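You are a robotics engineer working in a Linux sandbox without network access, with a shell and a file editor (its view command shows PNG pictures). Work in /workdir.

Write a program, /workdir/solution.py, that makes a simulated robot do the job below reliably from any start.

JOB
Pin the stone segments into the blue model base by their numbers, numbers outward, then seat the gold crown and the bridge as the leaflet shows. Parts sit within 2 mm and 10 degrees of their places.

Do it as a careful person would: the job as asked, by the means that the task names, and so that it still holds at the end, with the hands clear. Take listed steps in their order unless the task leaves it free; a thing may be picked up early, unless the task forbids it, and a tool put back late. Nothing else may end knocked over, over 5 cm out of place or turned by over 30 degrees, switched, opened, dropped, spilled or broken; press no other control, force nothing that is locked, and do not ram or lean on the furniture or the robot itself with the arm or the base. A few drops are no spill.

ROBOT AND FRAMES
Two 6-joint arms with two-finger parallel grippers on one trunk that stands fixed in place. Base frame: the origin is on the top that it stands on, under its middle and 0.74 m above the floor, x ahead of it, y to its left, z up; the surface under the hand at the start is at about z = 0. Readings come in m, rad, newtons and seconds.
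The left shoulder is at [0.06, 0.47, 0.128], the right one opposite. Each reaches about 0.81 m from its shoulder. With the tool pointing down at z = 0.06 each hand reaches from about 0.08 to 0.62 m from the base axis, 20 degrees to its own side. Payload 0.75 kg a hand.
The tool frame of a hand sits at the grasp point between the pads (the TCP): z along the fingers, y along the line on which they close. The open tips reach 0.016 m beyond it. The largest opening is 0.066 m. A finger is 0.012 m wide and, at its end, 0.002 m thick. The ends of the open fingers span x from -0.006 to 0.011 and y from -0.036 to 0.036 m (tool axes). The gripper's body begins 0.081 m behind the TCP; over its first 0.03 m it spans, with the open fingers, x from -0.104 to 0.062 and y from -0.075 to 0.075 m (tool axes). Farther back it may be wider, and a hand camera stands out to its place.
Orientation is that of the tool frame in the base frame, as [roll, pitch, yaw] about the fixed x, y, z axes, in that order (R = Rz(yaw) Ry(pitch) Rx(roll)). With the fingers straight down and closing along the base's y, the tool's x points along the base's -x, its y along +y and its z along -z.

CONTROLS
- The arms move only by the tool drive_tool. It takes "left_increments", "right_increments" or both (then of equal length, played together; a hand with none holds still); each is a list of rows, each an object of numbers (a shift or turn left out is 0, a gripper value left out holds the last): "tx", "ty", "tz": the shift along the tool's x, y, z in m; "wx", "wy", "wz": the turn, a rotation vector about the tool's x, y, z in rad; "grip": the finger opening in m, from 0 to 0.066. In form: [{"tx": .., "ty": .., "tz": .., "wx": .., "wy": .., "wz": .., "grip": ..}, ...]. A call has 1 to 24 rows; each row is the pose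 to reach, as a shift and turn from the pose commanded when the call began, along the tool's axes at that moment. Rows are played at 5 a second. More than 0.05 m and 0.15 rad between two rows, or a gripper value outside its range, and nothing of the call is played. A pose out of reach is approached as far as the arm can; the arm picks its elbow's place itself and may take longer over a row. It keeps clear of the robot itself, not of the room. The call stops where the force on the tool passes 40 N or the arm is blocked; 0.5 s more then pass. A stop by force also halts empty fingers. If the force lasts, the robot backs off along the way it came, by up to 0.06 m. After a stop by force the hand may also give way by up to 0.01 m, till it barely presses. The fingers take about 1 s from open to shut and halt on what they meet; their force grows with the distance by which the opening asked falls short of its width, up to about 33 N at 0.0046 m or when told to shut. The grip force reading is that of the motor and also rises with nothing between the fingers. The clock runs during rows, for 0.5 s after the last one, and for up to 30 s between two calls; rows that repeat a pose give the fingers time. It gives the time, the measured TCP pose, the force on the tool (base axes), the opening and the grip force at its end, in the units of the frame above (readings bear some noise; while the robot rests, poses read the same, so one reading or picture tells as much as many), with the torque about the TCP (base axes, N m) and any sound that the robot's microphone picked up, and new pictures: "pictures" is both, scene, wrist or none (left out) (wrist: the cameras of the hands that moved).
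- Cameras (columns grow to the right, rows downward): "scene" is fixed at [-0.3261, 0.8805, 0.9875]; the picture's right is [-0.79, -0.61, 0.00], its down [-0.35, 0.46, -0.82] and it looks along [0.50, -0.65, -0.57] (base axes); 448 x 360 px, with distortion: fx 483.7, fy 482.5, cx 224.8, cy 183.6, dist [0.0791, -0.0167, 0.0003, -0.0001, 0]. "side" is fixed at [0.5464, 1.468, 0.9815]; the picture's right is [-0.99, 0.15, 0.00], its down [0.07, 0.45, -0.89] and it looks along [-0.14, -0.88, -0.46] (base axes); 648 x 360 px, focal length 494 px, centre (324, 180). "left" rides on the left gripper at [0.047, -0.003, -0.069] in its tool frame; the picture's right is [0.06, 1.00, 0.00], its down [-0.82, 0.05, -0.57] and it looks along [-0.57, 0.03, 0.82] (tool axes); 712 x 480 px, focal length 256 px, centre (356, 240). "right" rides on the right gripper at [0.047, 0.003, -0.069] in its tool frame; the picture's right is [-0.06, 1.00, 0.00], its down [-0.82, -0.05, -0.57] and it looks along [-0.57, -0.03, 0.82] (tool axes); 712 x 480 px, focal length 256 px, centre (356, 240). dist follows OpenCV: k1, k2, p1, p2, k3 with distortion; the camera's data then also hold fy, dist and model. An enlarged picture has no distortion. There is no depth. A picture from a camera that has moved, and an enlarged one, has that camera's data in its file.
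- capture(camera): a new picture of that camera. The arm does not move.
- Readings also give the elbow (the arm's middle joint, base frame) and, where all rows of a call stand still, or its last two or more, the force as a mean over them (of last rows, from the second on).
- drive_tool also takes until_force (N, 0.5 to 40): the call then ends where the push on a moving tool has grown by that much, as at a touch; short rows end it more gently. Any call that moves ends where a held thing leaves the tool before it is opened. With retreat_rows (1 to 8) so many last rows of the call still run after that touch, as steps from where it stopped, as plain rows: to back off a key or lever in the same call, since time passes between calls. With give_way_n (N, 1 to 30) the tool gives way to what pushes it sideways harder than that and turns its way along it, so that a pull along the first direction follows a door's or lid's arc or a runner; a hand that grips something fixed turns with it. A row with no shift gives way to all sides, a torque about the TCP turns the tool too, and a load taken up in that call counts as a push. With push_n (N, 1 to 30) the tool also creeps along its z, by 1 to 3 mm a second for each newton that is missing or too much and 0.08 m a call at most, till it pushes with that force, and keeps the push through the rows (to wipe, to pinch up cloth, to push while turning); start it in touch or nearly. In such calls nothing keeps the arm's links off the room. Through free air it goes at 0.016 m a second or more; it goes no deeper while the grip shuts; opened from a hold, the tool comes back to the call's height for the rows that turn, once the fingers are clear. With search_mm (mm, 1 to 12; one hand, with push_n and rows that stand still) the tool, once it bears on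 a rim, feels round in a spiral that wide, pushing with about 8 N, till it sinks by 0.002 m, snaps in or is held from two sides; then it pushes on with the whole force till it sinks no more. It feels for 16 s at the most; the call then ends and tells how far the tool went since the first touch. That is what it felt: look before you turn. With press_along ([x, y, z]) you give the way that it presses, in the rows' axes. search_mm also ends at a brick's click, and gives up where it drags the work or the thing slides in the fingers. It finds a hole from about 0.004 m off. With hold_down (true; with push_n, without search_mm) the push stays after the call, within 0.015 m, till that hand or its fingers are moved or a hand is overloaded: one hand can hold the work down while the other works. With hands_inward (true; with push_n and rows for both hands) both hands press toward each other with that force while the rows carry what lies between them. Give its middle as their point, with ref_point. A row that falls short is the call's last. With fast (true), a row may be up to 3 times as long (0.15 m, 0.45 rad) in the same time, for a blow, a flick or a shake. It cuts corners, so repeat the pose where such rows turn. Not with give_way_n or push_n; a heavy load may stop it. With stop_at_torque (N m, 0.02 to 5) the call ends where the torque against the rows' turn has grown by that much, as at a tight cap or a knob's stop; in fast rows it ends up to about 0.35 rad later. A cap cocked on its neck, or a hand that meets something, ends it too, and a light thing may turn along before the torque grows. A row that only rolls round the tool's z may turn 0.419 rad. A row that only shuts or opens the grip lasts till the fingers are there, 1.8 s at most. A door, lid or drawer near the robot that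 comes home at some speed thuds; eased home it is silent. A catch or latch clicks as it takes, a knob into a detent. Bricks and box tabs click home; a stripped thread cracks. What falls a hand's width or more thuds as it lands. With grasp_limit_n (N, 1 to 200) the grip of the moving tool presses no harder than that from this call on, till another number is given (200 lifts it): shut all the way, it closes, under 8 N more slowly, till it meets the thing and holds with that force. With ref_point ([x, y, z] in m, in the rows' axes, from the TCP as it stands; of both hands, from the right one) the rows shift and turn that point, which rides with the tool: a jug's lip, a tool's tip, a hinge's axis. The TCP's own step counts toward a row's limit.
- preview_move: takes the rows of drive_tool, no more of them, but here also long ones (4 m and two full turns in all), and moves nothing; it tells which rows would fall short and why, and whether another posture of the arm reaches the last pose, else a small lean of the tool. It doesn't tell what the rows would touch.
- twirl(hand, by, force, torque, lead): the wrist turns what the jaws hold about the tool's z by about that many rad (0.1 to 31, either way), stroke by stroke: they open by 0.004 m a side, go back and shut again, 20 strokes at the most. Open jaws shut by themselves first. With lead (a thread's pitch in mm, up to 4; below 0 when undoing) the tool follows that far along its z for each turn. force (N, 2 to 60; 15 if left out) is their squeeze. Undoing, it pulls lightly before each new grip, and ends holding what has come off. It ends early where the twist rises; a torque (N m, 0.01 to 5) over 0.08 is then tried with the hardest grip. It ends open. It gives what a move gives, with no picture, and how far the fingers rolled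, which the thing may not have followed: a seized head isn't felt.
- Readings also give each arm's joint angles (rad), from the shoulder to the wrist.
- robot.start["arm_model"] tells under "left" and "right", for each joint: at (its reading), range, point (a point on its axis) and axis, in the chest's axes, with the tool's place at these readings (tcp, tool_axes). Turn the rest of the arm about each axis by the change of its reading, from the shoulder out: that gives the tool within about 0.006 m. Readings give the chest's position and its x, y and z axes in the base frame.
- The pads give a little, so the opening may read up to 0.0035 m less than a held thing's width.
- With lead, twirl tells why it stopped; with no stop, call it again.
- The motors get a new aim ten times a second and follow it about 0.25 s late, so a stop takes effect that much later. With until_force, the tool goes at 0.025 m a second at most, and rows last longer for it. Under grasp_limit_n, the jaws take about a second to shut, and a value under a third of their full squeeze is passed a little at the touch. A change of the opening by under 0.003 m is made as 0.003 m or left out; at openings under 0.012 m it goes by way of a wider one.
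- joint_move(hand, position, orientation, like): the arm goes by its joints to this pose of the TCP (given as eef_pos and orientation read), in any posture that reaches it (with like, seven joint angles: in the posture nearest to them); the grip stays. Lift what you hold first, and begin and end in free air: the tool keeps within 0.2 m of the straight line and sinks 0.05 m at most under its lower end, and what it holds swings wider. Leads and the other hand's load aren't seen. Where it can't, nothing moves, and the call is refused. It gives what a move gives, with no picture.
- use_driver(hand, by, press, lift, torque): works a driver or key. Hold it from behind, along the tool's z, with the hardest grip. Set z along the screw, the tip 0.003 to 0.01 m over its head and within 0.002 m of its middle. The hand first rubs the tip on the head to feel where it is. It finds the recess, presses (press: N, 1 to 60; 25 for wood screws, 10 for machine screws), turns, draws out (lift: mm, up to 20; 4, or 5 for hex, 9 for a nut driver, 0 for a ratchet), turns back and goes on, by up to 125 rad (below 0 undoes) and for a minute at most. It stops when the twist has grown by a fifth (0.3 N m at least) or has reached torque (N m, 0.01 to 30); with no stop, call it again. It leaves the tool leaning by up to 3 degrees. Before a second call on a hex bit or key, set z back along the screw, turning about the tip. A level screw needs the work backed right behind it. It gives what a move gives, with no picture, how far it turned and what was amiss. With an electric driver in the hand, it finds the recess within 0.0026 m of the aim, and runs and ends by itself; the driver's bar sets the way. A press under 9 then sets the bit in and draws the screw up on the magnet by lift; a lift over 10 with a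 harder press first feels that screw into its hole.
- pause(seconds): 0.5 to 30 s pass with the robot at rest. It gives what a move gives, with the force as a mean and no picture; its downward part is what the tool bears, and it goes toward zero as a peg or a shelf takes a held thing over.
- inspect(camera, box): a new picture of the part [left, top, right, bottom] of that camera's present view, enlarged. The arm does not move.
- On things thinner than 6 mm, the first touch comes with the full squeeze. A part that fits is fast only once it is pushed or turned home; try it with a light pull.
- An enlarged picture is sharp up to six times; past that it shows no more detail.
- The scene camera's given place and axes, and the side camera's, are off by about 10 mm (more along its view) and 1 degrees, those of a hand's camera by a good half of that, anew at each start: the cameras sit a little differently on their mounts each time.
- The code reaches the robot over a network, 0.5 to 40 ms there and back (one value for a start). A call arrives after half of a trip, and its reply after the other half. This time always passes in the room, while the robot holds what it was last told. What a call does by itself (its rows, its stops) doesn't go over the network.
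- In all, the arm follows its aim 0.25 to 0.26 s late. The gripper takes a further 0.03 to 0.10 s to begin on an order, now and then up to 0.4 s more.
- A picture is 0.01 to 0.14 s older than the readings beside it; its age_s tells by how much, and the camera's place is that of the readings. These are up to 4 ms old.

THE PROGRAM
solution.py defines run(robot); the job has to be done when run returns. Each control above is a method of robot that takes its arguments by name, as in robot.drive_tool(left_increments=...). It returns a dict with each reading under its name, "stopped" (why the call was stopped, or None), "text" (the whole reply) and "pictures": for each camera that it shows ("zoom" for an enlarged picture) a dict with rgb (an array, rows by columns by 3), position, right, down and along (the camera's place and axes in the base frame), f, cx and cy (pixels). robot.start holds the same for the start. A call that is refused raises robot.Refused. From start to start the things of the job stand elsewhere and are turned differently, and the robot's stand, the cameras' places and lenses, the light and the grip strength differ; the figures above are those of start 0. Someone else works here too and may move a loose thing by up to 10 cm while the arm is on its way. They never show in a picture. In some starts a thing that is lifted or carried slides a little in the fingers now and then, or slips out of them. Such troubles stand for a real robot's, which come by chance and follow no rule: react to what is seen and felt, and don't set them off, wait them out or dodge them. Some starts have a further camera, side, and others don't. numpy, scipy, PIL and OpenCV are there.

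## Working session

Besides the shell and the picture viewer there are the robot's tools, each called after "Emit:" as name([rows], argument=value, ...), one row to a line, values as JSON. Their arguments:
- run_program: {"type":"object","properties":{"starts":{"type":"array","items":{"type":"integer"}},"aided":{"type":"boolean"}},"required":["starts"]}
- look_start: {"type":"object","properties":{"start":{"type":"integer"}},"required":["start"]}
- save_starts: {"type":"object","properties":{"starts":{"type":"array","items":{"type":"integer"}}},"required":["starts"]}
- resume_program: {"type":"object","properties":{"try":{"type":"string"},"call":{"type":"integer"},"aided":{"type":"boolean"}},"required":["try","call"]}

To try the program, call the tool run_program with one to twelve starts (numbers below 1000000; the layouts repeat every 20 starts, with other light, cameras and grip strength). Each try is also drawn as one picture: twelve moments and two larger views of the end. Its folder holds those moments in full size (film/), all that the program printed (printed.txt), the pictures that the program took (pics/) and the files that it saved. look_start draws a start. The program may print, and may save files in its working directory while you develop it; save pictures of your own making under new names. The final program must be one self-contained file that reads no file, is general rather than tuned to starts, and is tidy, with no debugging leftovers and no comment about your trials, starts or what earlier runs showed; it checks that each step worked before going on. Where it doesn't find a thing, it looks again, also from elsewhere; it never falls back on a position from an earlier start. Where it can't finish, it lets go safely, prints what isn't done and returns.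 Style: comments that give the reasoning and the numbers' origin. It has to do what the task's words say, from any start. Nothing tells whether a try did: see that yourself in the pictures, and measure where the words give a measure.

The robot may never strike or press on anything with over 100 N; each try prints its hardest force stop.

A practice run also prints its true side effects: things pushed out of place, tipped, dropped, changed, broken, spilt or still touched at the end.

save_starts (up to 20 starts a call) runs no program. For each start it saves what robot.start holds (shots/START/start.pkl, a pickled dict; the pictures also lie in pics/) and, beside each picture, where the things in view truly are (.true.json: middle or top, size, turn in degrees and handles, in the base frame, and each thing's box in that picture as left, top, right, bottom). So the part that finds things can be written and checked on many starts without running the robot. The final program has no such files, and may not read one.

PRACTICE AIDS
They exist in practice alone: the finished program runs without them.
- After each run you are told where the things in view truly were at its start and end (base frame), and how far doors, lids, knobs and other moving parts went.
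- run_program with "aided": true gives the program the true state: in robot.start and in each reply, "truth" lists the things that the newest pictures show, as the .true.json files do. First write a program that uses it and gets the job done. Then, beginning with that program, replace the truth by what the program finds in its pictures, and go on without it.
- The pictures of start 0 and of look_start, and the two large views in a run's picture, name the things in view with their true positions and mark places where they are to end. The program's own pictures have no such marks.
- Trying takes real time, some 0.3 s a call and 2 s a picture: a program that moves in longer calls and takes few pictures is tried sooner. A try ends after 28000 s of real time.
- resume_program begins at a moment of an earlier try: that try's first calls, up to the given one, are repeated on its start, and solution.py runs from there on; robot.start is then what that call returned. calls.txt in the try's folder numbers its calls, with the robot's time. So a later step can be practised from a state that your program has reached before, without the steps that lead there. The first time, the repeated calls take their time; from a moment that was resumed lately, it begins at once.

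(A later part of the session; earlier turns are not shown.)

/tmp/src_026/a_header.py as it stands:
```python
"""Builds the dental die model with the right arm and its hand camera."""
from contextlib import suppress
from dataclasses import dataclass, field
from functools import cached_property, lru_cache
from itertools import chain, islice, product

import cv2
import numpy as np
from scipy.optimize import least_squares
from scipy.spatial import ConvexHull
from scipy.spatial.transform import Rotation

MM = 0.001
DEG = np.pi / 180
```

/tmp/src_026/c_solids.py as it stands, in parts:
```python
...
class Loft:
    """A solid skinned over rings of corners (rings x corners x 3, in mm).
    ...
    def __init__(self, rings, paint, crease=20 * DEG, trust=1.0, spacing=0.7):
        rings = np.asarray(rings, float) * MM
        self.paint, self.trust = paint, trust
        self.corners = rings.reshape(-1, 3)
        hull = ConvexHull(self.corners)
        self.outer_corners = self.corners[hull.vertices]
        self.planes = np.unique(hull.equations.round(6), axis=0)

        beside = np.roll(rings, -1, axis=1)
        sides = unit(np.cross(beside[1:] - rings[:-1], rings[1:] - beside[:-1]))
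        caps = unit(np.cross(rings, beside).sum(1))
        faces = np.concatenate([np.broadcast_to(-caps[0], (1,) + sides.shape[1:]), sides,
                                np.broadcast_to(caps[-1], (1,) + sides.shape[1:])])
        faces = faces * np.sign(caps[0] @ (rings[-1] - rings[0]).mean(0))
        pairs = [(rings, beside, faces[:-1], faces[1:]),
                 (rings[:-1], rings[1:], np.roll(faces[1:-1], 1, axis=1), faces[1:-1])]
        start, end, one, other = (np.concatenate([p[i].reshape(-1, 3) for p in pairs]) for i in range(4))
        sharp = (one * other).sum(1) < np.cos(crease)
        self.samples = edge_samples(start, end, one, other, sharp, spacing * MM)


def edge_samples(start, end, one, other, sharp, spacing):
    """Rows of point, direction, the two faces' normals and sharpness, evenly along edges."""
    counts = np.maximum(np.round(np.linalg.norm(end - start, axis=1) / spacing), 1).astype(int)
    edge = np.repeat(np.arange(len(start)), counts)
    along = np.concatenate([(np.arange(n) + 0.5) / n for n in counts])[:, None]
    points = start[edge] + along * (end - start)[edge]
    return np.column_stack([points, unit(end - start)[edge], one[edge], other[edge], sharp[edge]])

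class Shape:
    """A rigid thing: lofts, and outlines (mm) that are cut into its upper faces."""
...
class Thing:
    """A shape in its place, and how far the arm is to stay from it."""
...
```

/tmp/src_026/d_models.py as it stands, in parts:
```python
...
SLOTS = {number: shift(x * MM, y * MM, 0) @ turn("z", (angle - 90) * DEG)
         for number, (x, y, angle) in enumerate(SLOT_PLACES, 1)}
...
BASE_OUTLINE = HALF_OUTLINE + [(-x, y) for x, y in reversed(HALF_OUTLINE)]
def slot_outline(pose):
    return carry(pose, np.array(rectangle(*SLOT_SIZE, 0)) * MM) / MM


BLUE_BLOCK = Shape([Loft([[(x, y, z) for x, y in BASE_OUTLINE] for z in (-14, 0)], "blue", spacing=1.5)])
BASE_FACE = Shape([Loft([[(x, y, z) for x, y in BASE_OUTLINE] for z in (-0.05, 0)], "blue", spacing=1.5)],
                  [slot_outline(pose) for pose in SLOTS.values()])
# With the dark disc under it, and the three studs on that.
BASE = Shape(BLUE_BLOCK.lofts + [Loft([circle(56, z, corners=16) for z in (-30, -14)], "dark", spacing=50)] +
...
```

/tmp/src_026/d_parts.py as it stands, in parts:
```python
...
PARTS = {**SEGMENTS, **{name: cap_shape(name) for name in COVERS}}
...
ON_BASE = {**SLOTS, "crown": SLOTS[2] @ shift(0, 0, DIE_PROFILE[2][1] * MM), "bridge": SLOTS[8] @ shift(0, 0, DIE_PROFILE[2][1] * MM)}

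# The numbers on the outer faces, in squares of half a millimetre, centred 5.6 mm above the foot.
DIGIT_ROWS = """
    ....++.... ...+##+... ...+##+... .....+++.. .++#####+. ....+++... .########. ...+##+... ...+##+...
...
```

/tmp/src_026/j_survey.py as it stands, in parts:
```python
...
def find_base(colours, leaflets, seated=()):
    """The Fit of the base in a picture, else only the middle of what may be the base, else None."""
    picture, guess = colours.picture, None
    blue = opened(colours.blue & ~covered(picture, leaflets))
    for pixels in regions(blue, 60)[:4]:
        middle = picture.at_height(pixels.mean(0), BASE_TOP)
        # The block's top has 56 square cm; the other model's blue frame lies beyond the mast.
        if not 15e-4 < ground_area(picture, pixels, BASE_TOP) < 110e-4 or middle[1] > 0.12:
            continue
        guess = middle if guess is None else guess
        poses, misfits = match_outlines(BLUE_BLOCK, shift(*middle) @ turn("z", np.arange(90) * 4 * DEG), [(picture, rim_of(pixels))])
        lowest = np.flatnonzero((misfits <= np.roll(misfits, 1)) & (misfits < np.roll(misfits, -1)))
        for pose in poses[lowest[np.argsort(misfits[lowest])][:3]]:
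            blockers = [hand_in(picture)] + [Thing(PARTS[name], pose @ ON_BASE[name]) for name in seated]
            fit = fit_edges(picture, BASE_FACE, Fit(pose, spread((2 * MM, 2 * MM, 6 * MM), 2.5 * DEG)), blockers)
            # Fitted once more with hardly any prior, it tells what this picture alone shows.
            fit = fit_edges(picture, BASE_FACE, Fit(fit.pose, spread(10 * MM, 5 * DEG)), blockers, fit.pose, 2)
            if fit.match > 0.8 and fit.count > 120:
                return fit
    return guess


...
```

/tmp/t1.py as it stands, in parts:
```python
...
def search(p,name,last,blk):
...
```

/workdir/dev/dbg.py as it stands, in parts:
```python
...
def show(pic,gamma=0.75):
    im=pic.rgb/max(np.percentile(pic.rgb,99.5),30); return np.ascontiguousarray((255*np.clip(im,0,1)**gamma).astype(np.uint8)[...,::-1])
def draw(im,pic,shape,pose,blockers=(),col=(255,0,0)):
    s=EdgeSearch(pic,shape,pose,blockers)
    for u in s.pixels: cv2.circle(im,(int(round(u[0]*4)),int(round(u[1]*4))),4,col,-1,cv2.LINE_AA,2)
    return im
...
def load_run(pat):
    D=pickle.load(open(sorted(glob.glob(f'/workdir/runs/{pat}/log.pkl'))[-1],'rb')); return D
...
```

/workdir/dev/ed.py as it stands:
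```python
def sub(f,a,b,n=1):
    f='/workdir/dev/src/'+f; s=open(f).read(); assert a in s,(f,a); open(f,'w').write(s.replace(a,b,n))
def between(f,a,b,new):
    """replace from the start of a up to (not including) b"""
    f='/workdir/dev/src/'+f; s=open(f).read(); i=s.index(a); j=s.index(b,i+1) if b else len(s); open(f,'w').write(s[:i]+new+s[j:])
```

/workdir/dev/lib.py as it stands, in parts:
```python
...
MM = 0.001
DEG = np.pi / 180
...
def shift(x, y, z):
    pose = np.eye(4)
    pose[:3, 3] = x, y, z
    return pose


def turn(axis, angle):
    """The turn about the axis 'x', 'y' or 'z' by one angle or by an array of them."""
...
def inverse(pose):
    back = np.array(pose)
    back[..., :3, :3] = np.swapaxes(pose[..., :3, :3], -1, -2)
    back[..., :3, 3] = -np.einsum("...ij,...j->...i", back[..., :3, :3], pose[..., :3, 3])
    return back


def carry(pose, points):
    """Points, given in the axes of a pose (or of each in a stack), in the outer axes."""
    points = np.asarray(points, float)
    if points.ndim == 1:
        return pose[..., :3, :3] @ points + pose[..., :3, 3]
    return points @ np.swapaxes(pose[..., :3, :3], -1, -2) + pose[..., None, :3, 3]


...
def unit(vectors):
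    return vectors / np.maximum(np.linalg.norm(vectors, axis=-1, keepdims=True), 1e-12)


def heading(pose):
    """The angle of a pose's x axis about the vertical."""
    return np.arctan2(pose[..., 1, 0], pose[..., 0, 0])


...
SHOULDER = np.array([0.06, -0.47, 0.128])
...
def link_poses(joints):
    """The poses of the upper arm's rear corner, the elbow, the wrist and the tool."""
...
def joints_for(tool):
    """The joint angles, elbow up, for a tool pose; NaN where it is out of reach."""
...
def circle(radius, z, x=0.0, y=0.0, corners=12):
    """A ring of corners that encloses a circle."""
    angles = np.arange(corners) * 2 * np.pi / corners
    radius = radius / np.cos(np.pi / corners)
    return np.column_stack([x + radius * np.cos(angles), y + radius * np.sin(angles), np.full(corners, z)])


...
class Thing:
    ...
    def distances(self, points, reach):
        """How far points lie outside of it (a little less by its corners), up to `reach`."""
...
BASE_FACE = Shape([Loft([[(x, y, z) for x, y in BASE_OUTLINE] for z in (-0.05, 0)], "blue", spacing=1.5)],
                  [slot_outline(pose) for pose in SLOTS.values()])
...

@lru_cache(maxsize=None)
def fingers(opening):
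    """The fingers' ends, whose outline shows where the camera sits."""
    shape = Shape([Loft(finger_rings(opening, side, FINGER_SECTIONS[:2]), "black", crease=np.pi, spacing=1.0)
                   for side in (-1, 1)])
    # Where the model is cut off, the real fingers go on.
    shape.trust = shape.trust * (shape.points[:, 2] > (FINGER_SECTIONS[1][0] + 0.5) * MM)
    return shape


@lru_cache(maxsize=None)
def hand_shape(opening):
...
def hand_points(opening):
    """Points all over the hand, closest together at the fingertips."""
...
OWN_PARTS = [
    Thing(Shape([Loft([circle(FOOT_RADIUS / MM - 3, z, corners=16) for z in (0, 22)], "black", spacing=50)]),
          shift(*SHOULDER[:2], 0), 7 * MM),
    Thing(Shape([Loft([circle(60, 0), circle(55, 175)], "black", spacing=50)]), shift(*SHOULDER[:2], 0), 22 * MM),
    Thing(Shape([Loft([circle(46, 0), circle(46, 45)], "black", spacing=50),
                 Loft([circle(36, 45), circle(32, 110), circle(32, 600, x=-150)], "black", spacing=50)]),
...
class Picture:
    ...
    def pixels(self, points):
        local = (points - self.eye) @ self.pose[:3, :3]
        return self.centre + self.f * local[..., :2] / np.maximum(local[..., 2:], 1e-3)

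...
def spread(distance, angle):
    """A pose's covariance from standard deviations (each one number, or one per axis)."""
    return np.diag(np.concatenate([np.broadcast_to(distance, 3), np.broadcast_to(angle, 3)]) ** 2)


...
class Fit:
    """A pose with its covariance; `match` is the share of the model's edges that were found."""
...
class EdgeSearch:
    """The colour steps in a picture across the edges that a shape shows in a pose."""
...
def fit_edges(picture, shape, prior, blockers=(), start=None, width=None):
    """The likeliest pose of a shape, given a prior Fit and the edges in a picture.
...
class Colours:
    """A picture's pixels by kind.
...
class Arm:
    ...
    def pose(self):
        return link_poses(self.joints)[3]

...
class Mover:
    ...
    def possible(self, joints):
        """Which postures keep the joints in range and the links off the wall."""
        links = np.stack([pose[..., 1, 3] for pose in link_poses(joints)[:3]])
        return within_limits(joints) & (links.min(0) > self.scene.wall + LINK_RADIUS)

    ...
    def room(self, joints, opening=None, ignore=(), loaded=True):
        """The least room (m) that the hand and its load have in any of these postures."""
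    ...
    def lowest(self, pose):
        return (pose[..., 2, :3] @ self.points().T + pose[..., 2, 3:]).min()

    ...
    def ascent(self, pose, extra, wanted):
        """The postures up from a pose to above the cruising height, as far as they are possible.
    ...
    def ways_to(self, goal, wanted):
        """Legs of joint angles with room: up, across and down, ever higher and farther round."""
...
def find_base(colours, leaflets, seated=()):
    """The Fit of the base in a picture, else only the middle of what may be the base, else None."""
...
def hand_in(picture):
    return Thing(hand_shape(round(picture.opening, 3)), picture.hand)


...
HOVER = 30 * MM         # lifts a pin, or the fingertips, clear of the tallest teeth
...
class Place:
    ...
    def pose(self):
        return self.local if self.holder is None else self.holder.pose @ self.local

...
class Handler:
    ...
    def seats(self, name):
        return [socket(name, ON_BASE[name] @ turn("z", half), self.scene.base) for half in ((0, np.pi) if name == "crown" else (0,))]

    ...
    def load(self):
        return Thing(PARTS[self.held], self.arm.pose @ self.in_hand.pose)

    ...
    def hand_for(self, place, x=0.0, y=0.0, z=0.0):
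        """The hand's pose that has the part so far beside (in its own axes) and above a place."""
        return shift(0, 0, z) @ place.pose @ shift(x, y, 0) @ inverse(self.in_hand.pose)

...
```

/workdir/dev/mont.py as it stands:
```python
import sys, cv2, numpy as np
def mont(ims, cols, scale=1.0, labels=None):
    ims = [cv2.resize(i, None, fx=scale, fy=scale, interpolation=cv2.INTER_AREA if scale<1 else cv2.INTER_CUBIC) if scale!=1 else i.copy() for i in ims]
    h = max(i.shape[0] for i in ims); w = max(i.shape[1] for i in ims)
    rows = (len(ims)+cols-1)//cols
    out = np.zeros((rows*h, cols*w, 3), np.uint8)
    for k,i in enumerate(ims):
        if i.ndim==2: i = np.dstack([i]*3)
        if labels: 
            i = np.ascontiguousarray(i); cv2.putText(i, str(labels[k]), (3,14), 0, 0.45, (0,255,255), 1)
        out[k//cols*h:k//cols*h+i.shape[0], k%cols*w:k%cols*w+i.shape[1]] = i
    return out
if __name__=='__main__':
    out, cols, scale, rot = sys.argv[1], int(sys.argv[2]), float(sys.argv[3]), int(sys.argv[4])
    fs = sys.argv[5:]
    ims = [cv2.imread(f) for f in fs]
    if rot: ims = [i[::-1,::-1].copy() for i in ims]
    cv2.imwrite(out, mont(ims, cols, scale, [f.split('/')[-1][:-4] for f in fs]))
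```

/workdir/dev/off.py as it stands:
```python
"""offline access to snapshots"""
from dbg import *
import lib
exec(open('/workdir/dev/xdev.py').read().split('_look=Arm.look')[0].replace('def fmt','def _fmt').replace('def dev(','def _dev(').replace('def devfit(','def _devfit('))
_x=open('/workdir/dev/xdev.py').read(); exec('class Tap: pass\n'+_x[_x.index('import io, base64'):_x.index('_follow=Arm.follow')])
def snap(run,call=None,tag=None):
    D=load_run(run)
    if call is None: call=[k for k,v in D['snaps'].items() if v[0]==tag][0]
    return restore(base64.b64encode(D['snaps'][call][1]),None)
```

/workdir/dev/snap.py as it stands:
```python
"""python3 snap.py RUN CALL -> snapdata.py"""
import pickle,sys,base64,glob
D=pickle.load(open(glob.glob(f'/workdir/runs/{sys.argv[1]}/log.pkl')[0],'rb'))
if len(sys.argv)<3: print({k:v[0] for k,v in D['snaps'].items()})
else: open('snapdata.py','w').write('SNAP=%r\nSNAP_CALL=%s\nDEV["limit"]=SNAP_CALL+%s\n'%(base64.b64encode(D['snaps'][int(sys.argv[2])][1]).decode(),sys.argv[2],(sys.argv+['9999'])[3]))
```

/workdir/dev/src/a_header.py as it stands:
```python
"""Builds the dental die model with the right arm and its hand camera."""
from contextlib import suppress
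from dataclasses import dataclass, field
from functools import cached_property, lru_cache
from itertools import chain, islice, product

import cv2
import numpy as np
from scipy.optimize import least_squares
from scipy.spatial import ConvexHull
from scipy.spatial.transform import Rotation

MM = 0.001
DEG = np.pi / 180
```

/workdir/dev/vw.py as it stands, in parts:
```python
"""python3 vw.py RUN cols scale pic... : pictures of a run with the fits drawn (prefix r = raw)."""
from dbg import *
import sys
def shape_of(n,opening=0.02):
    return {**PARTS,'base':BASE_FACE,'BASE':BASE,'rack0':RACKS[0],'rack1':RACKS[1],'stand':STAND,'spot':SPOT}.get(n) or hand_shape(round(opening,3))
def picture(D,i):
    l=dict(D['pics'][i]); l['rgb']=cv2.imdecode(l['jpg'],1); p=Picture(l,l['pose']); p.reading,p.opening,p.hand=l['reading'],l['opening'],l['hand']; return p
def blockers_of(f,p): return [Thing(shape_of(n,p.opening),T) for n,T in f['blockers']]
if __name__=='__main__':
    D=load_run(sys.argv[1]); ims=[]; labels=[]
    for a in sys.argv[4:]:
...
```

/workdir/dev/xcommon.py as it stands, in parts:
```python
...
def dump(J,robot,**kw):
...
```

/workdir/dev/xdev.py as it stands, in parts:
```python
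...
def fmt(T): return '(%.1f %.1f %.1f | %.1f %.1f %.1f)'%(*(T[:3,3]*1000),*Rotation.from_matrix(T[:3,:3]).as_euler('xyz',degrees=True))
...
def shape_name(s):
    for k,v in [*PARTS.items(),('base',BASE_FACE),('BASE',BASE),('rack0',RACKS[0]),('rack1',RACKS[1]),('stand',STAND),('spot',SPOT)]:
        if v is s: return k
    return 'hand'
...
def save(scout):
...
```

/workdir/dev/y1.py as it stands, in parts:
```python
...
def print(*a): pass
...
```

```bash
cd /workdir/dev; cat > t_body.py <<'E'
from dbg import *
import re
Q=[];Y=[]
for s in (2,3):
    for p,t in pickle.load(open(f'/workdir/runs/025_start{s}/log.pkl','rb'))['oracle']:
        m=re.search(r'\(row (\d+): the arm would meet',t)
        if m:
            k=int(m[1])-1
            if k>=14: Q+=[p[k-1],p[k]]; Y+=[0,1]
        elif 'fall short' not in t: Q+=[p[-1]]; Y+=[0]
for q in [[-0.,-0.27,2.79,0.99,0.91,-2.33],[-0.02,-0.19,2.73,0.98,0.98,0.77],[-0.25,-0.16,2.72,0.87,1.08,0.64],[-0.11,-0.11,2.74,1.07,1.1,-2.56],[0.14,-0.33,2.76,0.81,0.81,1.03],[-0.22,-0.2,2.74,0.85,1.02,0.77],[0.81,0,2.54,-0.6,1.33,2.82],[0.34,-0.4,2.72,0.03,0.84,-0.83]]: Q.append(np.array(q)); Y.append(2)
Q=np.array(Q);Y=np.array(Y); pickle.dump((Q,Y),open('/tmp/body.pkl','wb'))
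P=hand_points(.03)
def info(q):
    T=link_poses(q)[3]; W=carry(T,P); r=np.linalg.norm(W[:,:2]-SHOULDER[:2],axis=1); i=r.argmin()
    a=np.arctan2(W[i,1]-SHOULDER[1],W[i,0]-SHOULDER[0])
    return np.r_[r[i]*1000,W[i,2]*1000,a/DEG,(a-q[0])/DEG,P[i]*1000,OWN_PARTS[0].distances(W,1).min()*1000,OWN_PARTS[2].distances(W,1).min()*1000]
I=np.array([info(q) for q in Q]); np.set_printoptions(precision=0)
print((Y==0).sum(),(Y==1).sum())
for i in np.flatnonzero(Y>0)[::2][:34]: print(Y[i],I[i])
print('ok, nearest')
for i in sorted(np.flatnonzero(Y==0),key=lambda i:I[i,0])[:14]: print(I[i])
E
python3 t_body.py
```

```text
Traceback (most recent call last):
  File "/workdir/dev/t_body.py", line 5, in <module>
    for p,t in pickle.load(open(f'/workdir/runs/025_start{s}/log.pkl','rb'))['oracle']:
                           ~~~~^^^^^^^^^^^^^^^^^^^^^^^^^^^^^^^^^^^^^^^^^^^^
FileNotFoundError: [Errno 2] No such file or directory: '/workdir/runs/025_start3/log.pkl'
```

```bash
cd /workdir/dev; sed -i 's/for s in (2,3):/for s in (2,):/; s/\[::2\]\[:34\]//' t_body.py; python3 t_body.py
```

```text
258 30
1 [104.  94.  45.  -7.  10.  17.  16.   0.   0.]
1 [ 94. 109.  67.   7.  10.  17.  16.   0.   0.]
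1 [ 99.  58.  66. -17.  -2. -17.  16.   0.   0.]
1 [ 101.  179.   37.  -16.   45.   35. -200.    0.    0.]
1 [126.  40.  21. -27.  -9. -26.  -4.   0.   0.]
1 [ 120.  164.  140.   30.   25.   76. -105.    0.    0.]
1 [  94.  106.    8.    8. -110.   23. -150.    0.    0.]
1 [122.  69.   4. -30.  14.  26.  -4.   0.   0.]
1 [  92.  122.   29.  -13.   45.   35. -149.    0.    0.]
1 [124.  53. 107.  20.  -2. -17.  16.   0.   0.]
1 [  98.  136.   99.    7. -110.  -23. -150.    0.    0.]
1 [119.  75. -13.  -9.  10.  17.  16.   0.   0.]
1 [ 89. 161.   7. -15. -25.  76. -75.   0.   0.]
1 [123.  65.  39.   6.  -2. -17.  16.   0.   0.]
1 [115. 175.  28.  -8. -25.  76. -75.   0.   0.]
1 [ 95. 138.  39.  -5.  25.  76. -75.   0.   0.]
1 [112. 150. 109. -10. -25.  76. -75.   0.   0.]
1 [105.  69.  15.   8.  -2.  17.  16.   0.   0.]
1 [110. 120.  73.  -6. -25. -76. -75.   0.   0.]
1 [118.  67.  13.  27.  10. -18.  14.   0.   0.]
1 [115. 188.  38.   4. -25.  76. -75.   0.   0.]
1 [ 100.   91.   91.   -6. -110.   23. -103.    0.    0.]
1 [ 95. 100.  -9. -16. -25.  76. -75.   0.   0.]
1 [100. 155.  30.   0.  25. -76. -75.   0.   0.]
1 [ 102.  102.   19.  -16.   25.   76. -105.    0.    0.]
1 [ 99. 105.  15.  16. -25. -76. -75.   0.   0.]
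1 [ 100.   91.   60.  -24.   25.   76. -105.    0.    0.]
1 [  73.  201.   45.   17.   45.   35. -200.    0.    0.]
1 [124.  61. 115.  14.  -2. -17.  16.   0.   0.]
1 [100. 148.  -9.   4.   4.  76. -75.   0.   0.]
2 [  89.  100.   29.   29.   25.   76. -105.    0.    0.]
2 [ 100.  102.   23.   25.  -25.  -76. -105.    0.    0.]
2 [  92.   96.    3.   17.  -25.  -76. -101.    0.    0.]
2 [  98.   95.   21.   28.   25.   76. -105.    0.    0.]
2 [  92.  107.   30.   22.  -25.  -76. -105.    0.    0.]
2 [  86.  103.    6.   18.  -25.  -76. -105.    0.    0.]
2 [103. 112.  34. -12. -25. -76. -75.   0.   0.]
2 [ 91. 100.  43.  24.  25.  76. -75.   0.   0.]
ok, nearest
[  66.  218.   30.   11.  -35.   35. -200.    0.    0.]
[  67.  238.    6.   14.   45.   35. -200.    0.    0.]
[  70.  207.    9.   11.   45.   35. -200.    0.    0.]
[  72.  243.    9.   16.  -35.   35. -200.    0.    0.]
[  76.  186.    5.   -4.   45.   35. -200.    0.    0.]
[  77.  144.   -5.  -30. -110.  -23. -103.    0.    0.]
[  77.  148.   17.  -13.   45.  -35. -200.    0.    0.]
[  77.  203.   45.   17.   45.   35. -200.    0.    0.]
[  79.  249.   11.   -6.   45.   35. -200.    0.    0.]
[  79.  166.   82.    2. -110.  -23. -103.    0.    0.]
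[  80.  233.   -4.   -1.   45.   35. -200.    0.    0.]
[ 84. 153.  12.  10. -25.  76. -75.   0.   0.]
[  84.  172.   74.  -16. -110.  -23. -150.    0.    0.]
[  86.  169.   15.   -7.   33.   35. -200.    0.    0.]
```

```bash
cd /workdir/dev; python3 snap.py 026_start8 | cut -c1-900; cat > t_d.py <<'E'
from off import *
D=load_run('026_start8'); k=min(k for k,v in D['snaps'].items() if k>=862 and v[0]=='trouble'); J=snap('026_start8',k); A=J.arm; M=J.mover; H=J.handler
m=[m for m in D['moves'] if m['call']<=862][-1]; A.reading=m['end']
print(A.joints,fmt(A.pose),M.room(A.joints),M.lowest(A.pose))
place=H.seats(8)[0]; goal=H.hand_for(place,x=-1.2*MM,z=HOVER+8*MM); q=joints_for(goal); print(q,M.possible(q),M.room(q),fmt(goal),fmt(H.in_hand.pose))
print(joints_for(H.hand_for(place,z=4*MM)))
for w in (.01,0):
  for e in (0,.025): print([len(M.ascent(p,e,w)) for p in (A.pose,goal)])
  print(len(list(islice(M.ways_to(goal,w),3))))
E
python3 t_d.py
```

```text
{107: 'install 1', 126: 'insert 1', 139: 'install 2', 140: 'trouble', 162: 'install 2', 211: 'insert 2', 240: 'insert 2', 254: 'install 3', 278: 'insert 3', 294: 'install 4', 313: 'insert 4', 343: 'install 5', 366: 'insert 5', 379: 'install 6', 399: 'insert 6', 415: 'install 7', 490: 'insert 7', 500: 'trouble', 517: 'install 7', 527: 'trouble', 550: 'install 7', 600: 'insert 7', 628: 'insert 7', 640: 'install 8', 700: 'insert 8', 713: 'trouble', 729: 'trouble', 749: 'trouble', 772: 'install 8', 836: 'insert 8', 863: 'trouble', 878: 'install 8', 886: 'insert 8', 923: 'insert 8', 945: 'trouble', 965: 'trouble', 987: 'install 8', 1045: 'insert 8', 1074: 'insert 8', 1089: 'install 9', 1150: 'insert 9', 1178: 'insert 9', 1195: 'install crown', 1216: 'insert crown', 1279: 'trouble', 1294: 'install crown', 1300: 'insert crown',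 1341: 'trouble', 1362: 'trouble', 1393: 'install crown', 1411: 'ins
[-0.24 -0.46  2.6   0.25  1.09 -1.99] (  223.3  -465.7   66.8 |  179.5   13.3  -87.4) 0.00790719560506422 0.03787726362608629
[ 1.09 -0.24  2.35  0.05  0.81 -0.22] False -1.0 (  186.3  -210.1   85.8 | -179.7   13.2 -106.6) (    1.9    -0.0   17.9 | -179.6  -13.2  179.2)
[ 1.09 -0.16  2.41  0.06  0.67 -0.23]
[5, 1]
[7, 1]
0
[5, 1]
[7, 1]
0
```

```bash
cd /workdir/runs; f() { awk -v a=$2 -v b=$3 '$1>=a && $1<=b' $1/dev.txt | grep -v SNAP | cut -c1-110 | sed 's/  */ /g'; }; f 026_start8 1195 1242; echo; f 026_start8 1424 1442; echo; f 026_start4 764 774
```

```text
1195 1489s p268 fit 9 m0.93 n172 (-0.1 0.3 0.1 | 0.2 0.0 -0.2)
1195 1489s p268 check 9 m0.93 (-0.1 0.3 0.1 | 0.2 0.0 -0.2) 0.91
1195 1489s p268 == crown
1197 1489s p268 plan crown cost 2.4 tilt 0 w 11 to base
1201 1525s p269 fit crown m0.98 n51 (-1.8 0.6 -1.2 | -0.3 -1.0 0.2)
1208 1536s p269 grip 9.5 of 10.6 20.1
1210 1538s p270 fit crown m0.95 n29 (-0.5 0.0 0.2 | 0.4 1.6 -0.1)
1211 1538s p270 plan crown cost 4.5 tilt 1 w 11 to base
1214 1551s p271 fit crown m0.95 n29 (-0.0 -0.0 0.0 | -0.3 0.1 0.3)
1215 1551s p272 fit base m0.96 n176 (0.2 -0.3 -0.1 | -0.0 0.0 0.0)
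1217 1553s p273 fit base m0.95 n159 (-0.1 0.1 0.0 | 0.0 0.1 -0.0)
1218 1553s p274 fit crown m0.96 n29 (-0.1 -0.0 0.2 | -0.1 0.5 -0.4)
1220 1556s p274 over [ 0.2 0.8 10. ]
1221 1558s p274 in [ 0.3 -0.3 4.5] [-2.0, -3.0, 3.3]
1225 1563s p274 over [0.4 0.8 8.1]
1226 1565s p274 in [1.3 0.3 2.9] [0.7, 0.9, 4.0]
1231 1572s p274 over [-0.7 1. 9.1]
1232 1573s p274 in [ 0.6 -0.5 4.2] [-1.5, -0.9, 7.1]
1234 1575s p275 fit base m0.96 n162 (0.5 -0.2 0.2 | 0.0 0.0 0.1)
1235 1575s p276 fit crown m1.00 n29 (-0.1 0.0 -0.0 | 0.1 0.3 -0.0)
1236 1576s p276 over [ 0.2 -0.7 9.6]
1237 1578s p276 in [ 0. -0.1 2.7] [-2.6, -1.1, 0.9]
1238 1579s p276 down [ 0.4 -0.3 2. ] [-2.7, -2.0, 4.6]
1239 1579s p277 fit crown m0.96 n23 (0.0 0.0 0.1 | 0.1 0.5 0.1)
1239 1579s p277 seen [ 0.4 -0.3 2.1]

1424 1829s p324 fit crown m0.97 n47 (-0.0 0.1 -0.1 | -0.1 0.1 -0.2)
1424 1829s p324 check crown m0.97 (-0.0 0.1 -0.1 | -0.1 0.1 -0.2) None
1424 1829s p324 == bridge
1426 1829s p324 plan bridge cost 0.7 tilt 0 w 11 to base
1431 1841s p325 fit bridge m0.93 n170 (-0.2 0.2 0.3 | -0.3 0.1 0.3)
1436 1849s p325 grip 9.2 of 10.6 20.2
1438 1851s p326 fit bridge m0.94 n110 (0.1 -0.0 0.3 | -1.2 -0.3 -2.1)
1441 1854s p327 fit bridge m0.95 n108 (0.0 -0.1 -0.0 | -0.5 -0.4 -0.3)
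1442 1854s p328 fit base m0.68 n164 (-0.3 0.7 -0.2 | -0.2 -0.1 1.1)
1442 1854s p328 TROUBLE something is no longer in its place

 766 1043s p192 grip 9.3 of 10.6 19.5
 768 1045s p193 fit bridge m0.94 n108 (0.3 -0.1 0.4 | -0.3 -0.5 -0.3)
 771 1049s p194 fit bridge m0.94 n108 (-0.0 -0.1 -0.0 | -0.3 0.3 -0.1)
 772 1049s p195 fit base m0.80 n171 (-0.3 1.9 0.2 | -0.0 -0.1 -0.0)
 774 1051s p196 fit base m0.68 n168 (0.4 0.5 -0.0 | -0.0 -0.0 0.0)
 774 1051s p196 TROUBLE something is no longer in its place
```

```bash
cd /workdir/runs; f() { awk -v a=$2 -v b=$3 '$1>=a && $1<=b' $1/dev.txt | grep -v SNAP | cut -c1-110 | sed 's/  */ /g'; }; f 026_start9 758 790; echo;  f 026_start9 867 900; f 026_start9 952 957
```

```text
 762 1077s p207 grip 15.1 of 16.2 21.1
 764 1079s p208 fit 9 m0.86 n176 (0.7 0.0 -0.1 | 0.6 0.4 -0.4)
 767 1084s p209 fit 9 m0.88 n176 (-0.0 0.0 0.1 | -0.1 0.0 0.2)
 768 1084s p210 fit base m0.53 n228 (-0.4 0.4 0.8 | -0.2 -0.2 0.6)
 768 1084s p210 TROUBLE something is no longer in its place
 784 1100s p215 survey 2 1 0 3 3 -0.578
 784 1100s p215 ['1', '2', '3', '4', '5', '6', '7', '8', 'bridge', 'crown']
 784 1100s p215 == 9
 785 1100s p215 plan 9 cost 1.5 tilt 0 w 16 to base
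 789 1111s p216 fit 9 m0.88 n176 (0.0 -0.0 -0.1 | -0.3 0.1 0.0)
 790 1111s p217 fit base m0.57 n220 (-0.4 0.5 1.2 | -0.3 -0.0 0.1)
 790 1111s p217 TROUBLE something is no longer in its place

 867 1212s p238 fit 9 m0.93 n172 (-0.2 0.1 0.1 | -0.1 0.0 -0.1)
 867 1212s p238 check 9 m0.93 (-0.2 0.1 0.1 | -0.1 0.0 -0.1) 0.9
 867 1212s p238 == crown
 869 1212s p238 plan crown cost 2.6 tilt 0 w 11 to base
 874 1242s p239 fit crown m0.94 n51 (-1.6 -0.0 -0.8 | -0.6 0.2 0.4)
 882 1254s p239 grip 9.0 of 10.6 20.9
 884 1256s p240 fit crown m0.96 n29 (-0.1 0.2 0.1 | 0.5 -0.2 -0.7)
 888 1267s p241 fit crown m0.93 n27 (-0.0 -0.0 -0.1 | 0.2 -0.2 0.0)
 889 1267s p242 fit base m0.77 n207 (0.6 1.6 0.3 | -0.1 0.2 -0.0)
 891 1269s p243 fit base m0.72 n198 (-0.2 0.4 0.3 | -0.1 0.1 0.0)
 892 1269s p244 fit crown m0.97 n27 (0.1 -0.0 0.1 | 0.3 -0.8 0.0)
 895 1273s p244 over [-0.3 -0.2 8.4]
 896 1275s p244 in [1.3 1.1 6.5] [-1.2, -1.1, 7.1]
 898 1277s p244 over [ 0.6 -0.1 9.2]
 899 1279s p244 in [0.9 0.5 6.1] [0.8, -0.5, 7.9]
 952 1340s p255 survey 2 1 5 4 3 -0.578
 952 1340s p255 ['1', '2', '3', '4', '5', '6', '7', '8', '9', 'bridge']
 952 1340s p255 == crown
 953 1340s p255 plan crown cost 1.5 tilt 2 w 10 to base
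 956 1358s p256 fit crown m0.97 n27 (-0.1 -0.0 -0.2 | -0.0 -0.1 -0.0)
 957 1358s p257 fit base m0.25 n189 (0.8 3.4 0.5 | 0.0 0.0 2.3)
 957 1358s p257 TROUBLE something is no longer in its place
```

```bash
cd /workdir/dev; python3 vw.py 026_start9 3 0.62 210 242 244 257 r257 209; cp /tmp/m.png /tmp/a.png;  python3 vw.py 026_start8 3 0.62 328 273 274; python3 -c "
from PIL import Image
a=Image.open('/tmp/a.png');b=Image.open('/tmp/m.png');c=Image.new('RGB',(a.width,a.height+b.height));c.paste(a,(0,0));c.paste(b,(0,a.height));c.save('/tmp/m.png')"
```

```text
(no output)
```

View /tmp/m.png

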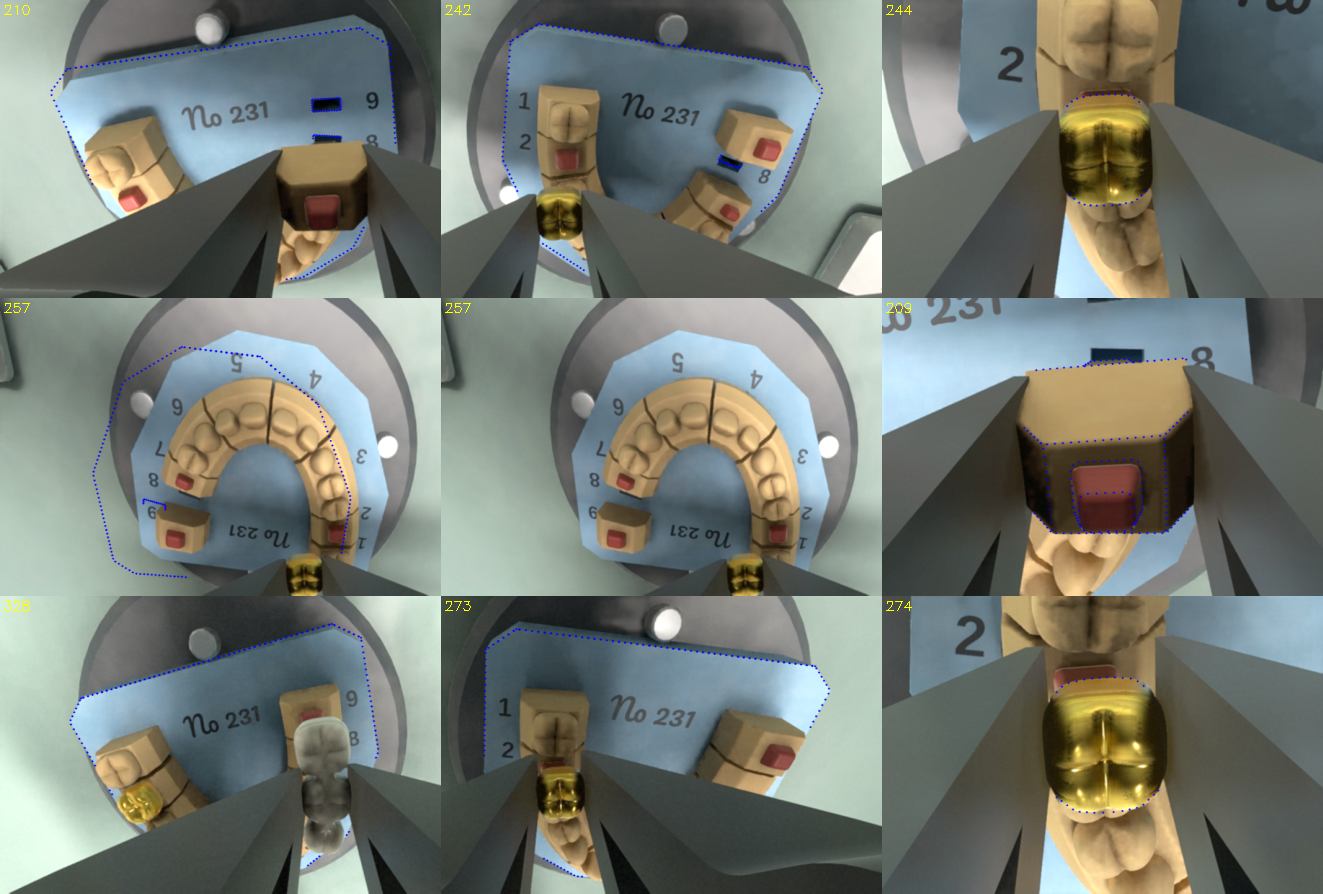

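```bash
cd /workdir/dev; cat > t_b.py <<'E'
from dbg import *
import sys
D=load_run(sys.argv[1]); print((D['offsets']/DEG).round(2),fmt(inverse(D['given'])@D['camera']),[l for l in D['lines'] if 'calibrated' in l])
last=-9
for f in D['fits']:
    if f['shape']=='base' and f['pic']>=int(sys.argv[2]) and f['pic']<=int(sys.argv[3]):
        p=D['pics'][f['pic']]; print(f['pic'],'m%.2f'%f['fit'][2],fmt(f['prior'][0]),fmt(f['fit'][0])[:24],p['reading'].round(1))
E
python3 t_b.py 026_start9 100 265
```

```text
[ 0.   -0.15  0.05  1.61  1.21 -0.75] (   -0.6     1.5   -2.4 |   -0.1    0.1    0.1) ['  27   30s p8 calibrated [1.5 1.  1.  0.5 1.3 0.7]']
113 m1.00 (  292.2  -214.4   30.7 |    0.0    0.0  -87.2) (  292.0  -214.4   30.1  [0.7 0.1 1.9 0.1 1.2 0.9]
114 m1.00 (  292.0  -214.4   30.1 |    0.0    0.0  -87.3) (  292.0  -214.2   30.5  [0.7 0.1 2.  0.1 1.1 0.9]
117 m0.99 (  292.0  -214.2   30.5 |    0.0    0.0  -87.3) (  292.0  -214.3   30.6  [ 0.6 -0.1  2.3  0.2  0.7 -0.8]
210 m0.53 (  292.9  -214.1   30.0 |    0.0    0.0  -90.2) (  293.3  -213.6   30.8  [ 0.7  0.   2.  -0.   1.1 -2.3]
217 m0.57 (  292.9  -214.1   30.0 |    0.0    0.0  -90.2) (  293.4  -213.7   31.2  [ 0.7  0.   2.  -0.   1.1 -2.3]
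233 m1.00 (  293.0  -214.3   30.0 |    0.0    0.0  -87.5) (  291.8  -214.6   30.4  [ 0.7  0.1  2.  -0.   1.1  0.8]
234 m0.99 (  291.8  -214.6   30.4 |    0.0    0.0  -87.3) (  292.2  -214.2   30.5  [ 0.7  0.1  2.  -0.   1.   0.8]
237 m0.99 (  292.2  -214.2   30.5 |    0.0    0.0  -87.3) (  292.0  -214.5   30.1  [ 0.3  0.1  2.2  0.7  1.  -1.2]
242 m0.77 (  292.0  -214.5   30.1 |    0.0    0.0  -87.3) (  293.6  -215.0   30.3  [ 0.9  0.1  1.9 -0.   1.1 -2.5]
243 m0.72 (  293.6  -215.0   30.3 |    0.0    0.0  -87.3) (  294.0  -214.7   30.6  [ 0.9  0.1  1.9 -0.   1.1 -2.5]
245 m0.73 (  294.0  -214.7   30.6 |    0.0    0.0  -87.3) (  294.2  -214.4   30.7  [ 0.9  0.2  1.9 -0.   1.1 -2.5]
247 m0.72 (  294.2  -214.4   30.7 |    0.0    0.0  -87.3) (  294.1  -214.7   30.7  [ 0.9  0.2  1.9 -0.   1.1 -2.5]
249 m0.71 (  294.1  -214.7   30.7 |    0.0    0.0  -87.3) (  294.5  -214.5   30.6  [ 0.9  0.2  1.9 -0.   1.1 -2.5]
257 m0.25 (  294.8  -227.1   30.0 |    0.0    0.0  -86.2) (  298.2  -227.6   30.5  [ 0.8  0.1  1.9 -0.   1.1  0.6]
```

```bash
cd /workdir/dev; cat > t_fb.py <<'E'
from off import *
from vw import picture
D=load_run('026_start9'); J=snap('026_start9',min(k for k,v in D['snaps'].items() if k>=936)); S=J.scene; ims=[]
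for i in [251,252,253,254,255,212,213]:
    p=picture(D,i); p.load=J.arm.load; c=Colours(p,D['tint']); f=find_base(c,S.leaflets,S.seated)
    if isinstance(f,Fit):
        print(i,round(f.match,2),f.count,fmt(f.pose),unit(p.eye-f.pose[:3,3])[2]); u=p.pixels(f.pose[:3,3]).astype(int)
        im=cv2.resize(show(p),None,fx=3,fy=3); 
        for v in EdgeSearch(p,BASE_FACE,f.pose,[hand_in(p)]).pixels: cv2.circle(im,tuple(((v+.5)*3).astype(int)),1,(0,0,255),-1)
        im=cv2.getRectSubPix(im,(440,440),(float(u[0]*3),float(u[1]*3))); ims.append(im)
    else: print(i,f)
cv2.imwrite('/tmp/m.png',mont(ims[:4],4,.8,list(range(4))))
E
python3 t_fb.py
```

```text
251 0.82 255 (  293.5  -221.8   38.5 |   -0.6   -1.3  -84.3) 0.7183574094742433
252 [ 0.31 -0.22  0.03]
253 [ 0.31 -0.2   0.03]
254 [ 0.27 -0.21  0.03]
255 None
212 [ 0.31 -0.22  0.03]
213 None
```

View /tmp/m.png

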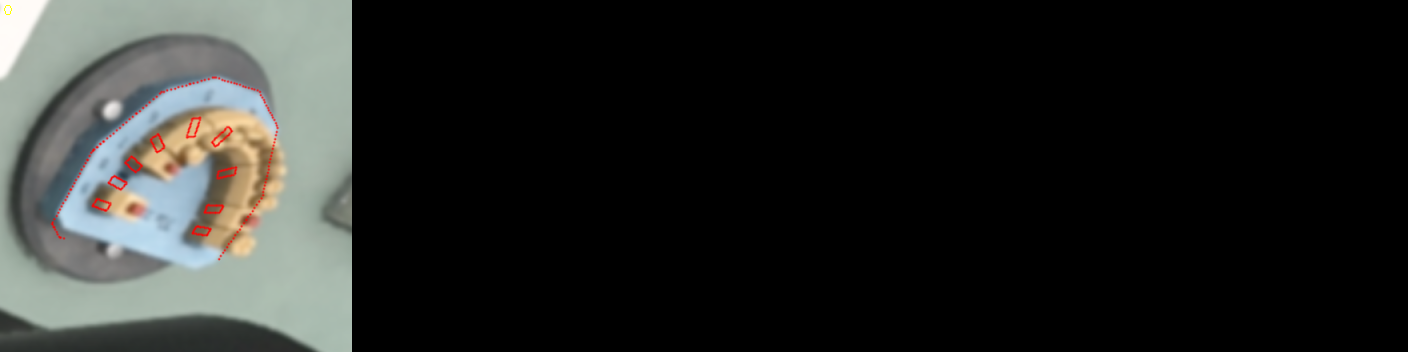

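```bash
cd /workdir/dev; cat > e_tmp.py <<'E'
from ed import *
sub('a_header.py','from dataclasses','from copy import copy\nfrom dataclasses')
sub('c_solids.py','''        self.samples = edge_samples(start, end, one, other, sharp, spacing * MM)
''','''        self.samples = edge_samples(start, end, one, other, sharp, spacing * MM)

    def moved(self, pose):
        other = copy(self)
        other.corners, other.outer_corners = carry(pose, self.corners), carry(pose, self.outer_corners)
        other.planes = self.planes @ inverse(pose)
        directions = (self.samples[:, 3:12].reshape(-1, 3, 3) @ pose[:3, :3].T).reshape(-1, 9)
        other.samples = np.column_stack([carry(pose, self.samples[:, :3]), directions, self.samples[:, 12]])
        return other
''')
between('d_models.py','BASE_FACE = ','# With the dark','')
sub('d_parts.py','''
# The numbers on the outer faces''','''

@lru_cache(maxsize=None)
def model_with(seated):
    """The base's top with the named parts in it. The fingers may hide most of its outline, but not all of those too."""
    top = Loft([[(x, y, z) for x, y in BASE_OUTLINE] for z in (-0.05, 0)], "blue", spacing=1.5)
    parts = [loft.moved(ON_BASE[name]) for name in seated for loft in PARTS[name].lofts if loft.paint != "brass"]
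    return Shape([top] + parts, [slot_outline(pose) for pose in SLOTS.values()])


# The numbers on the outer faces''')
sub('j_survey.py','''            blockers = [hand_in(picture)] + [Thing(PARTS[name], pose @ ON_BASE[name]) for name in seated]
            fit = fit_edges(picture, BASE_FACE, Fit(pose, spread((2 * MM, 2 * MM, 6 * MM), 2.5 * DEG)), blockers)
''','''            fit = fit_edges(picture, model_with(seated), Fit(pose, spread((2 * MM, 2 * MM, 6 * MM), 2.5 * DEG)), [hand_in(picture)])
''')
sub('j_survey.py','''picture, BASE_FACE, Fit(fit.pose, spread(10 * MM, 5 * DEG)), blockers,''','''picture, model_with(seated), Fit(fit.pose, spread(10 * MM, 5 * DEG)), [hand_in(picture)],''')
E
python3 e_tmp.py; python3 build.py; grep -n BASE_FACE src/*.py xdev.py vw.py | cut -c1-90; sed -i "s/('base',BASE_FACE)/('base',model_with(()))/g" xdev.py; sed -i "s/'base':BASE_FACE/'base':model_with(())/" vw.py
cat > t_comb.py <<'E'
from dbg import *
from vw import picture, shape_of
import sys
for run in sys.argv[1:]:
    D=load_run(run); F=[f for f in D['fits'] if f['shape']=='base']; ref=np.median([f['fit'][0][:3,3] for f in F],axis=0); yaw=np.median([heading(f['fit'][0]) for f in F])
    T0=shift(*ref)@turn('z',yaw); rng=np.random.default_rng(0); R=[]; t0=time.time()
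    for f in F[len(F)//3::2]:
        p=picture(D,f['pic']); B=[(n,T) for n,T in f['blockers']]
        seated=tuple(n for n,T in B if n in PARTS and np.linalg.norm(T[:3,3]-(f['prior'][0]@ON_BASE[n])[:3,3])<.0015)
        prior=Fit(shift(*rng.normal(size=3)*(.0015,.0015,.0007))@T0@turn('z',rng.normal()*DEG),spread(2.5*MM,(.3*DEG,.3*DEG,2*DEG)))
        bl=lambda skip:[Thing(shape_of(n,p.opening),T) for n,T in B if n not in skip]
        a=fit_edges(p,model_with(()),prior,bl(())); b=fit_edges(p,model_with(seated),prior,bl(seated))
        e=lambda x:np.linalg.norm((x.pose[:3,3]-ref)[:2])*1000
        R.append((f['pic'],len(seated),a.match,b.match,e(a),e(b),(a.pose[2,3]-ref[2])*1000,(b.pose[2,3]-ref[2])*1000))
    R=np.array(R); print(run,len(R),'match mean/min',R[:,2:4].mean(0),R[:,2:4].min(0),'xy rms/max',np.sqrt((R[:,4:6]**2).mean(0)),R[:,4:6].max(0),'z',R[:,6:].std(0),'%.1fs'%((time.time()-t0)/len(R)))
    for r in R[(R[:,3]<.75)|(R[:,5]>1.2)]: print('   ',r.round(2))
E
python3 t_comb.py 026_start9 026_start8 026_start4 026_start10 026_start6
```

```text
src/m_scout.py:303:        fit = self.sighting(BASE_FACE if thing is self.scene.base else 
xdev.py:7:    for k,v in [*PARTS.items(),('base',BASE_FACE),('BASE',BASE),('rack0',RACKS[0
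xdev.py:38:    K={('s',k):v for k,v in [*PARTS.items(),('base',BASE_FACE),('BASE',BASE),('
vw.py:5:    return {**PARTS,'base':BASE_FACE,'BASE':BASE,'rack0':RACKS[0],'rack1':RACKS[1]
026_start9 15 match mean/min [0.965 0.908] [0.74  0.883] xy rms/max [0.346 0.309] [0.731 0.452] z [0.18  0.187] 0.2s
026_start8 19 match mean/min [0.934 0.878] [0.678 0.577] xy rms/max [0.521 0.382] [1.391 0.571] z [1.023 0.277] 0.2s
    [283.     9.     0.73   0.58   0.53   0.56   0.43   0.66]
026_start4 16 match mean/min [0.963 0.868] [0.701 0.776] xy rms/max [0.427 0.334] [1.104 0.629] z [0.223 0.2  ] 0.2s
026_start10 17 match mean/min [0.992 0.893] [0.97  0.756] xy rms/max [0.537 0.543] [0.957 1.019] z [0.272 0.303] 0.2s
026_start6 15 match mean/min [0.947 0.896] [0.537 0.85 ] xy rms/max [1.668 0.648] [5.571 1.691] z [1.507 0.278] 0.2s
    [89.    5.    0.96  0.9   1.72  1.69 -0.57 -0.51]
```

```bash
cd /workdir/dev; cat > t_comb2.py <<'E'
from dbg import *
from vw import picture, shape_of
ims=[]
for run,pics in (('026_start8',[283,328,273]),('026_start4',[196,150]),('026_start10',[100,120,200])):
    D=load_run(run); F=[f for f in D['fits'] if f['shape']=='base']; rng=np.random.default_rng(0)
    for i in pics:
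        f=min(F,key=lambda f:abs(f['pic']-i)); p=picture(D,f['pic']); B=f['blockers']
        seated=tuple(n for n,T in B if n in PARTS and np.linalg.norm(T[:3,3]-(f['prior'][0]@ON_BASE[n])[:3,3])<.0015)
        bl=[Thing(shape_of(n,p.opening),T) for n,T in B if n not in seated]; S=model_with(seated); cov=spread(2.5*MM,(.3*DEG,.3*DEG,2*DEG))
        b=fit_edges(p,S,Fit(f['prior'][0],cov),bl)
        print(run,f['pic'],seated,round(b.match,2),b.count,'wrong:',[round(fit_edges(p,S,Fit(shift(*.014*unit(rng.normal(size=2)),0)@f['prior'][0]@turn('z',rng.normal()*.15),cov),bl).match,2) for _ in range(6)])
        ims.append(draw(show(p),p,S,b.pose,bl))
cv2.imwrite('/tmp/m.png',mont(ims[:2]+ims[3:4],3,.7,[283,328,196]))
E
python3 t_comb2.py | sed 's/np.float64//g'
```

```text
026_start8 283 (1, 2, 3, 4, 5, 6, 7, 8, 9) 0.65 726 wrong: [(0.24), (0.24), (0.22), (0.38), (0.25), (0.17)]
026_start8 328 (1, 2, 3, 4, 5, 6, 7, 8, 9, 'crown') 0.89 620 wrong: [(0.29), (0.28), (0.29), (0.31), (0.27), (0.23)]
026_start8 273 (1, 2, 3, 4, 5, 6, 7, 8, 9) 0.86 668 wrong: [(0.25), (0.22), (0.35), (0.3), (0.32), (0.3)]
026_start4 196 (1, 2, 3, 4, 5, 6, 7, 8, 9, 'crown') 0.89 706 wrong: [(0.24), (0.2), (0.17), (0.36), (0.32), (0.24)]
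026_start4 148 (1, 2, 3, 4, 5, 6, 7, 8) 0.92 1513 wrong: [(0.32), (0.29), (0.29), (0.32), (0.31), (0.32)]
026_start10 99 (1, 2, 3, 4, 5) 0.95 1340 wrong: [(0.26), (0.24), (0.29), (0.31), (0.36), (0.29)]
026_start10 118 (1, 2, 3, 4, 5) 0.8 1265 wrong: [(0.21), (0.25), (0.25), (0.29), (0.32), (0.22)]
026_start10 199 (1, 2, 3, 4, 5, 6, 7, 8, 9, 'crown') 0.75 1554 wrong: [(0.27), (0.29), (0.25), (0.24), (0.25), (0.28)]
```

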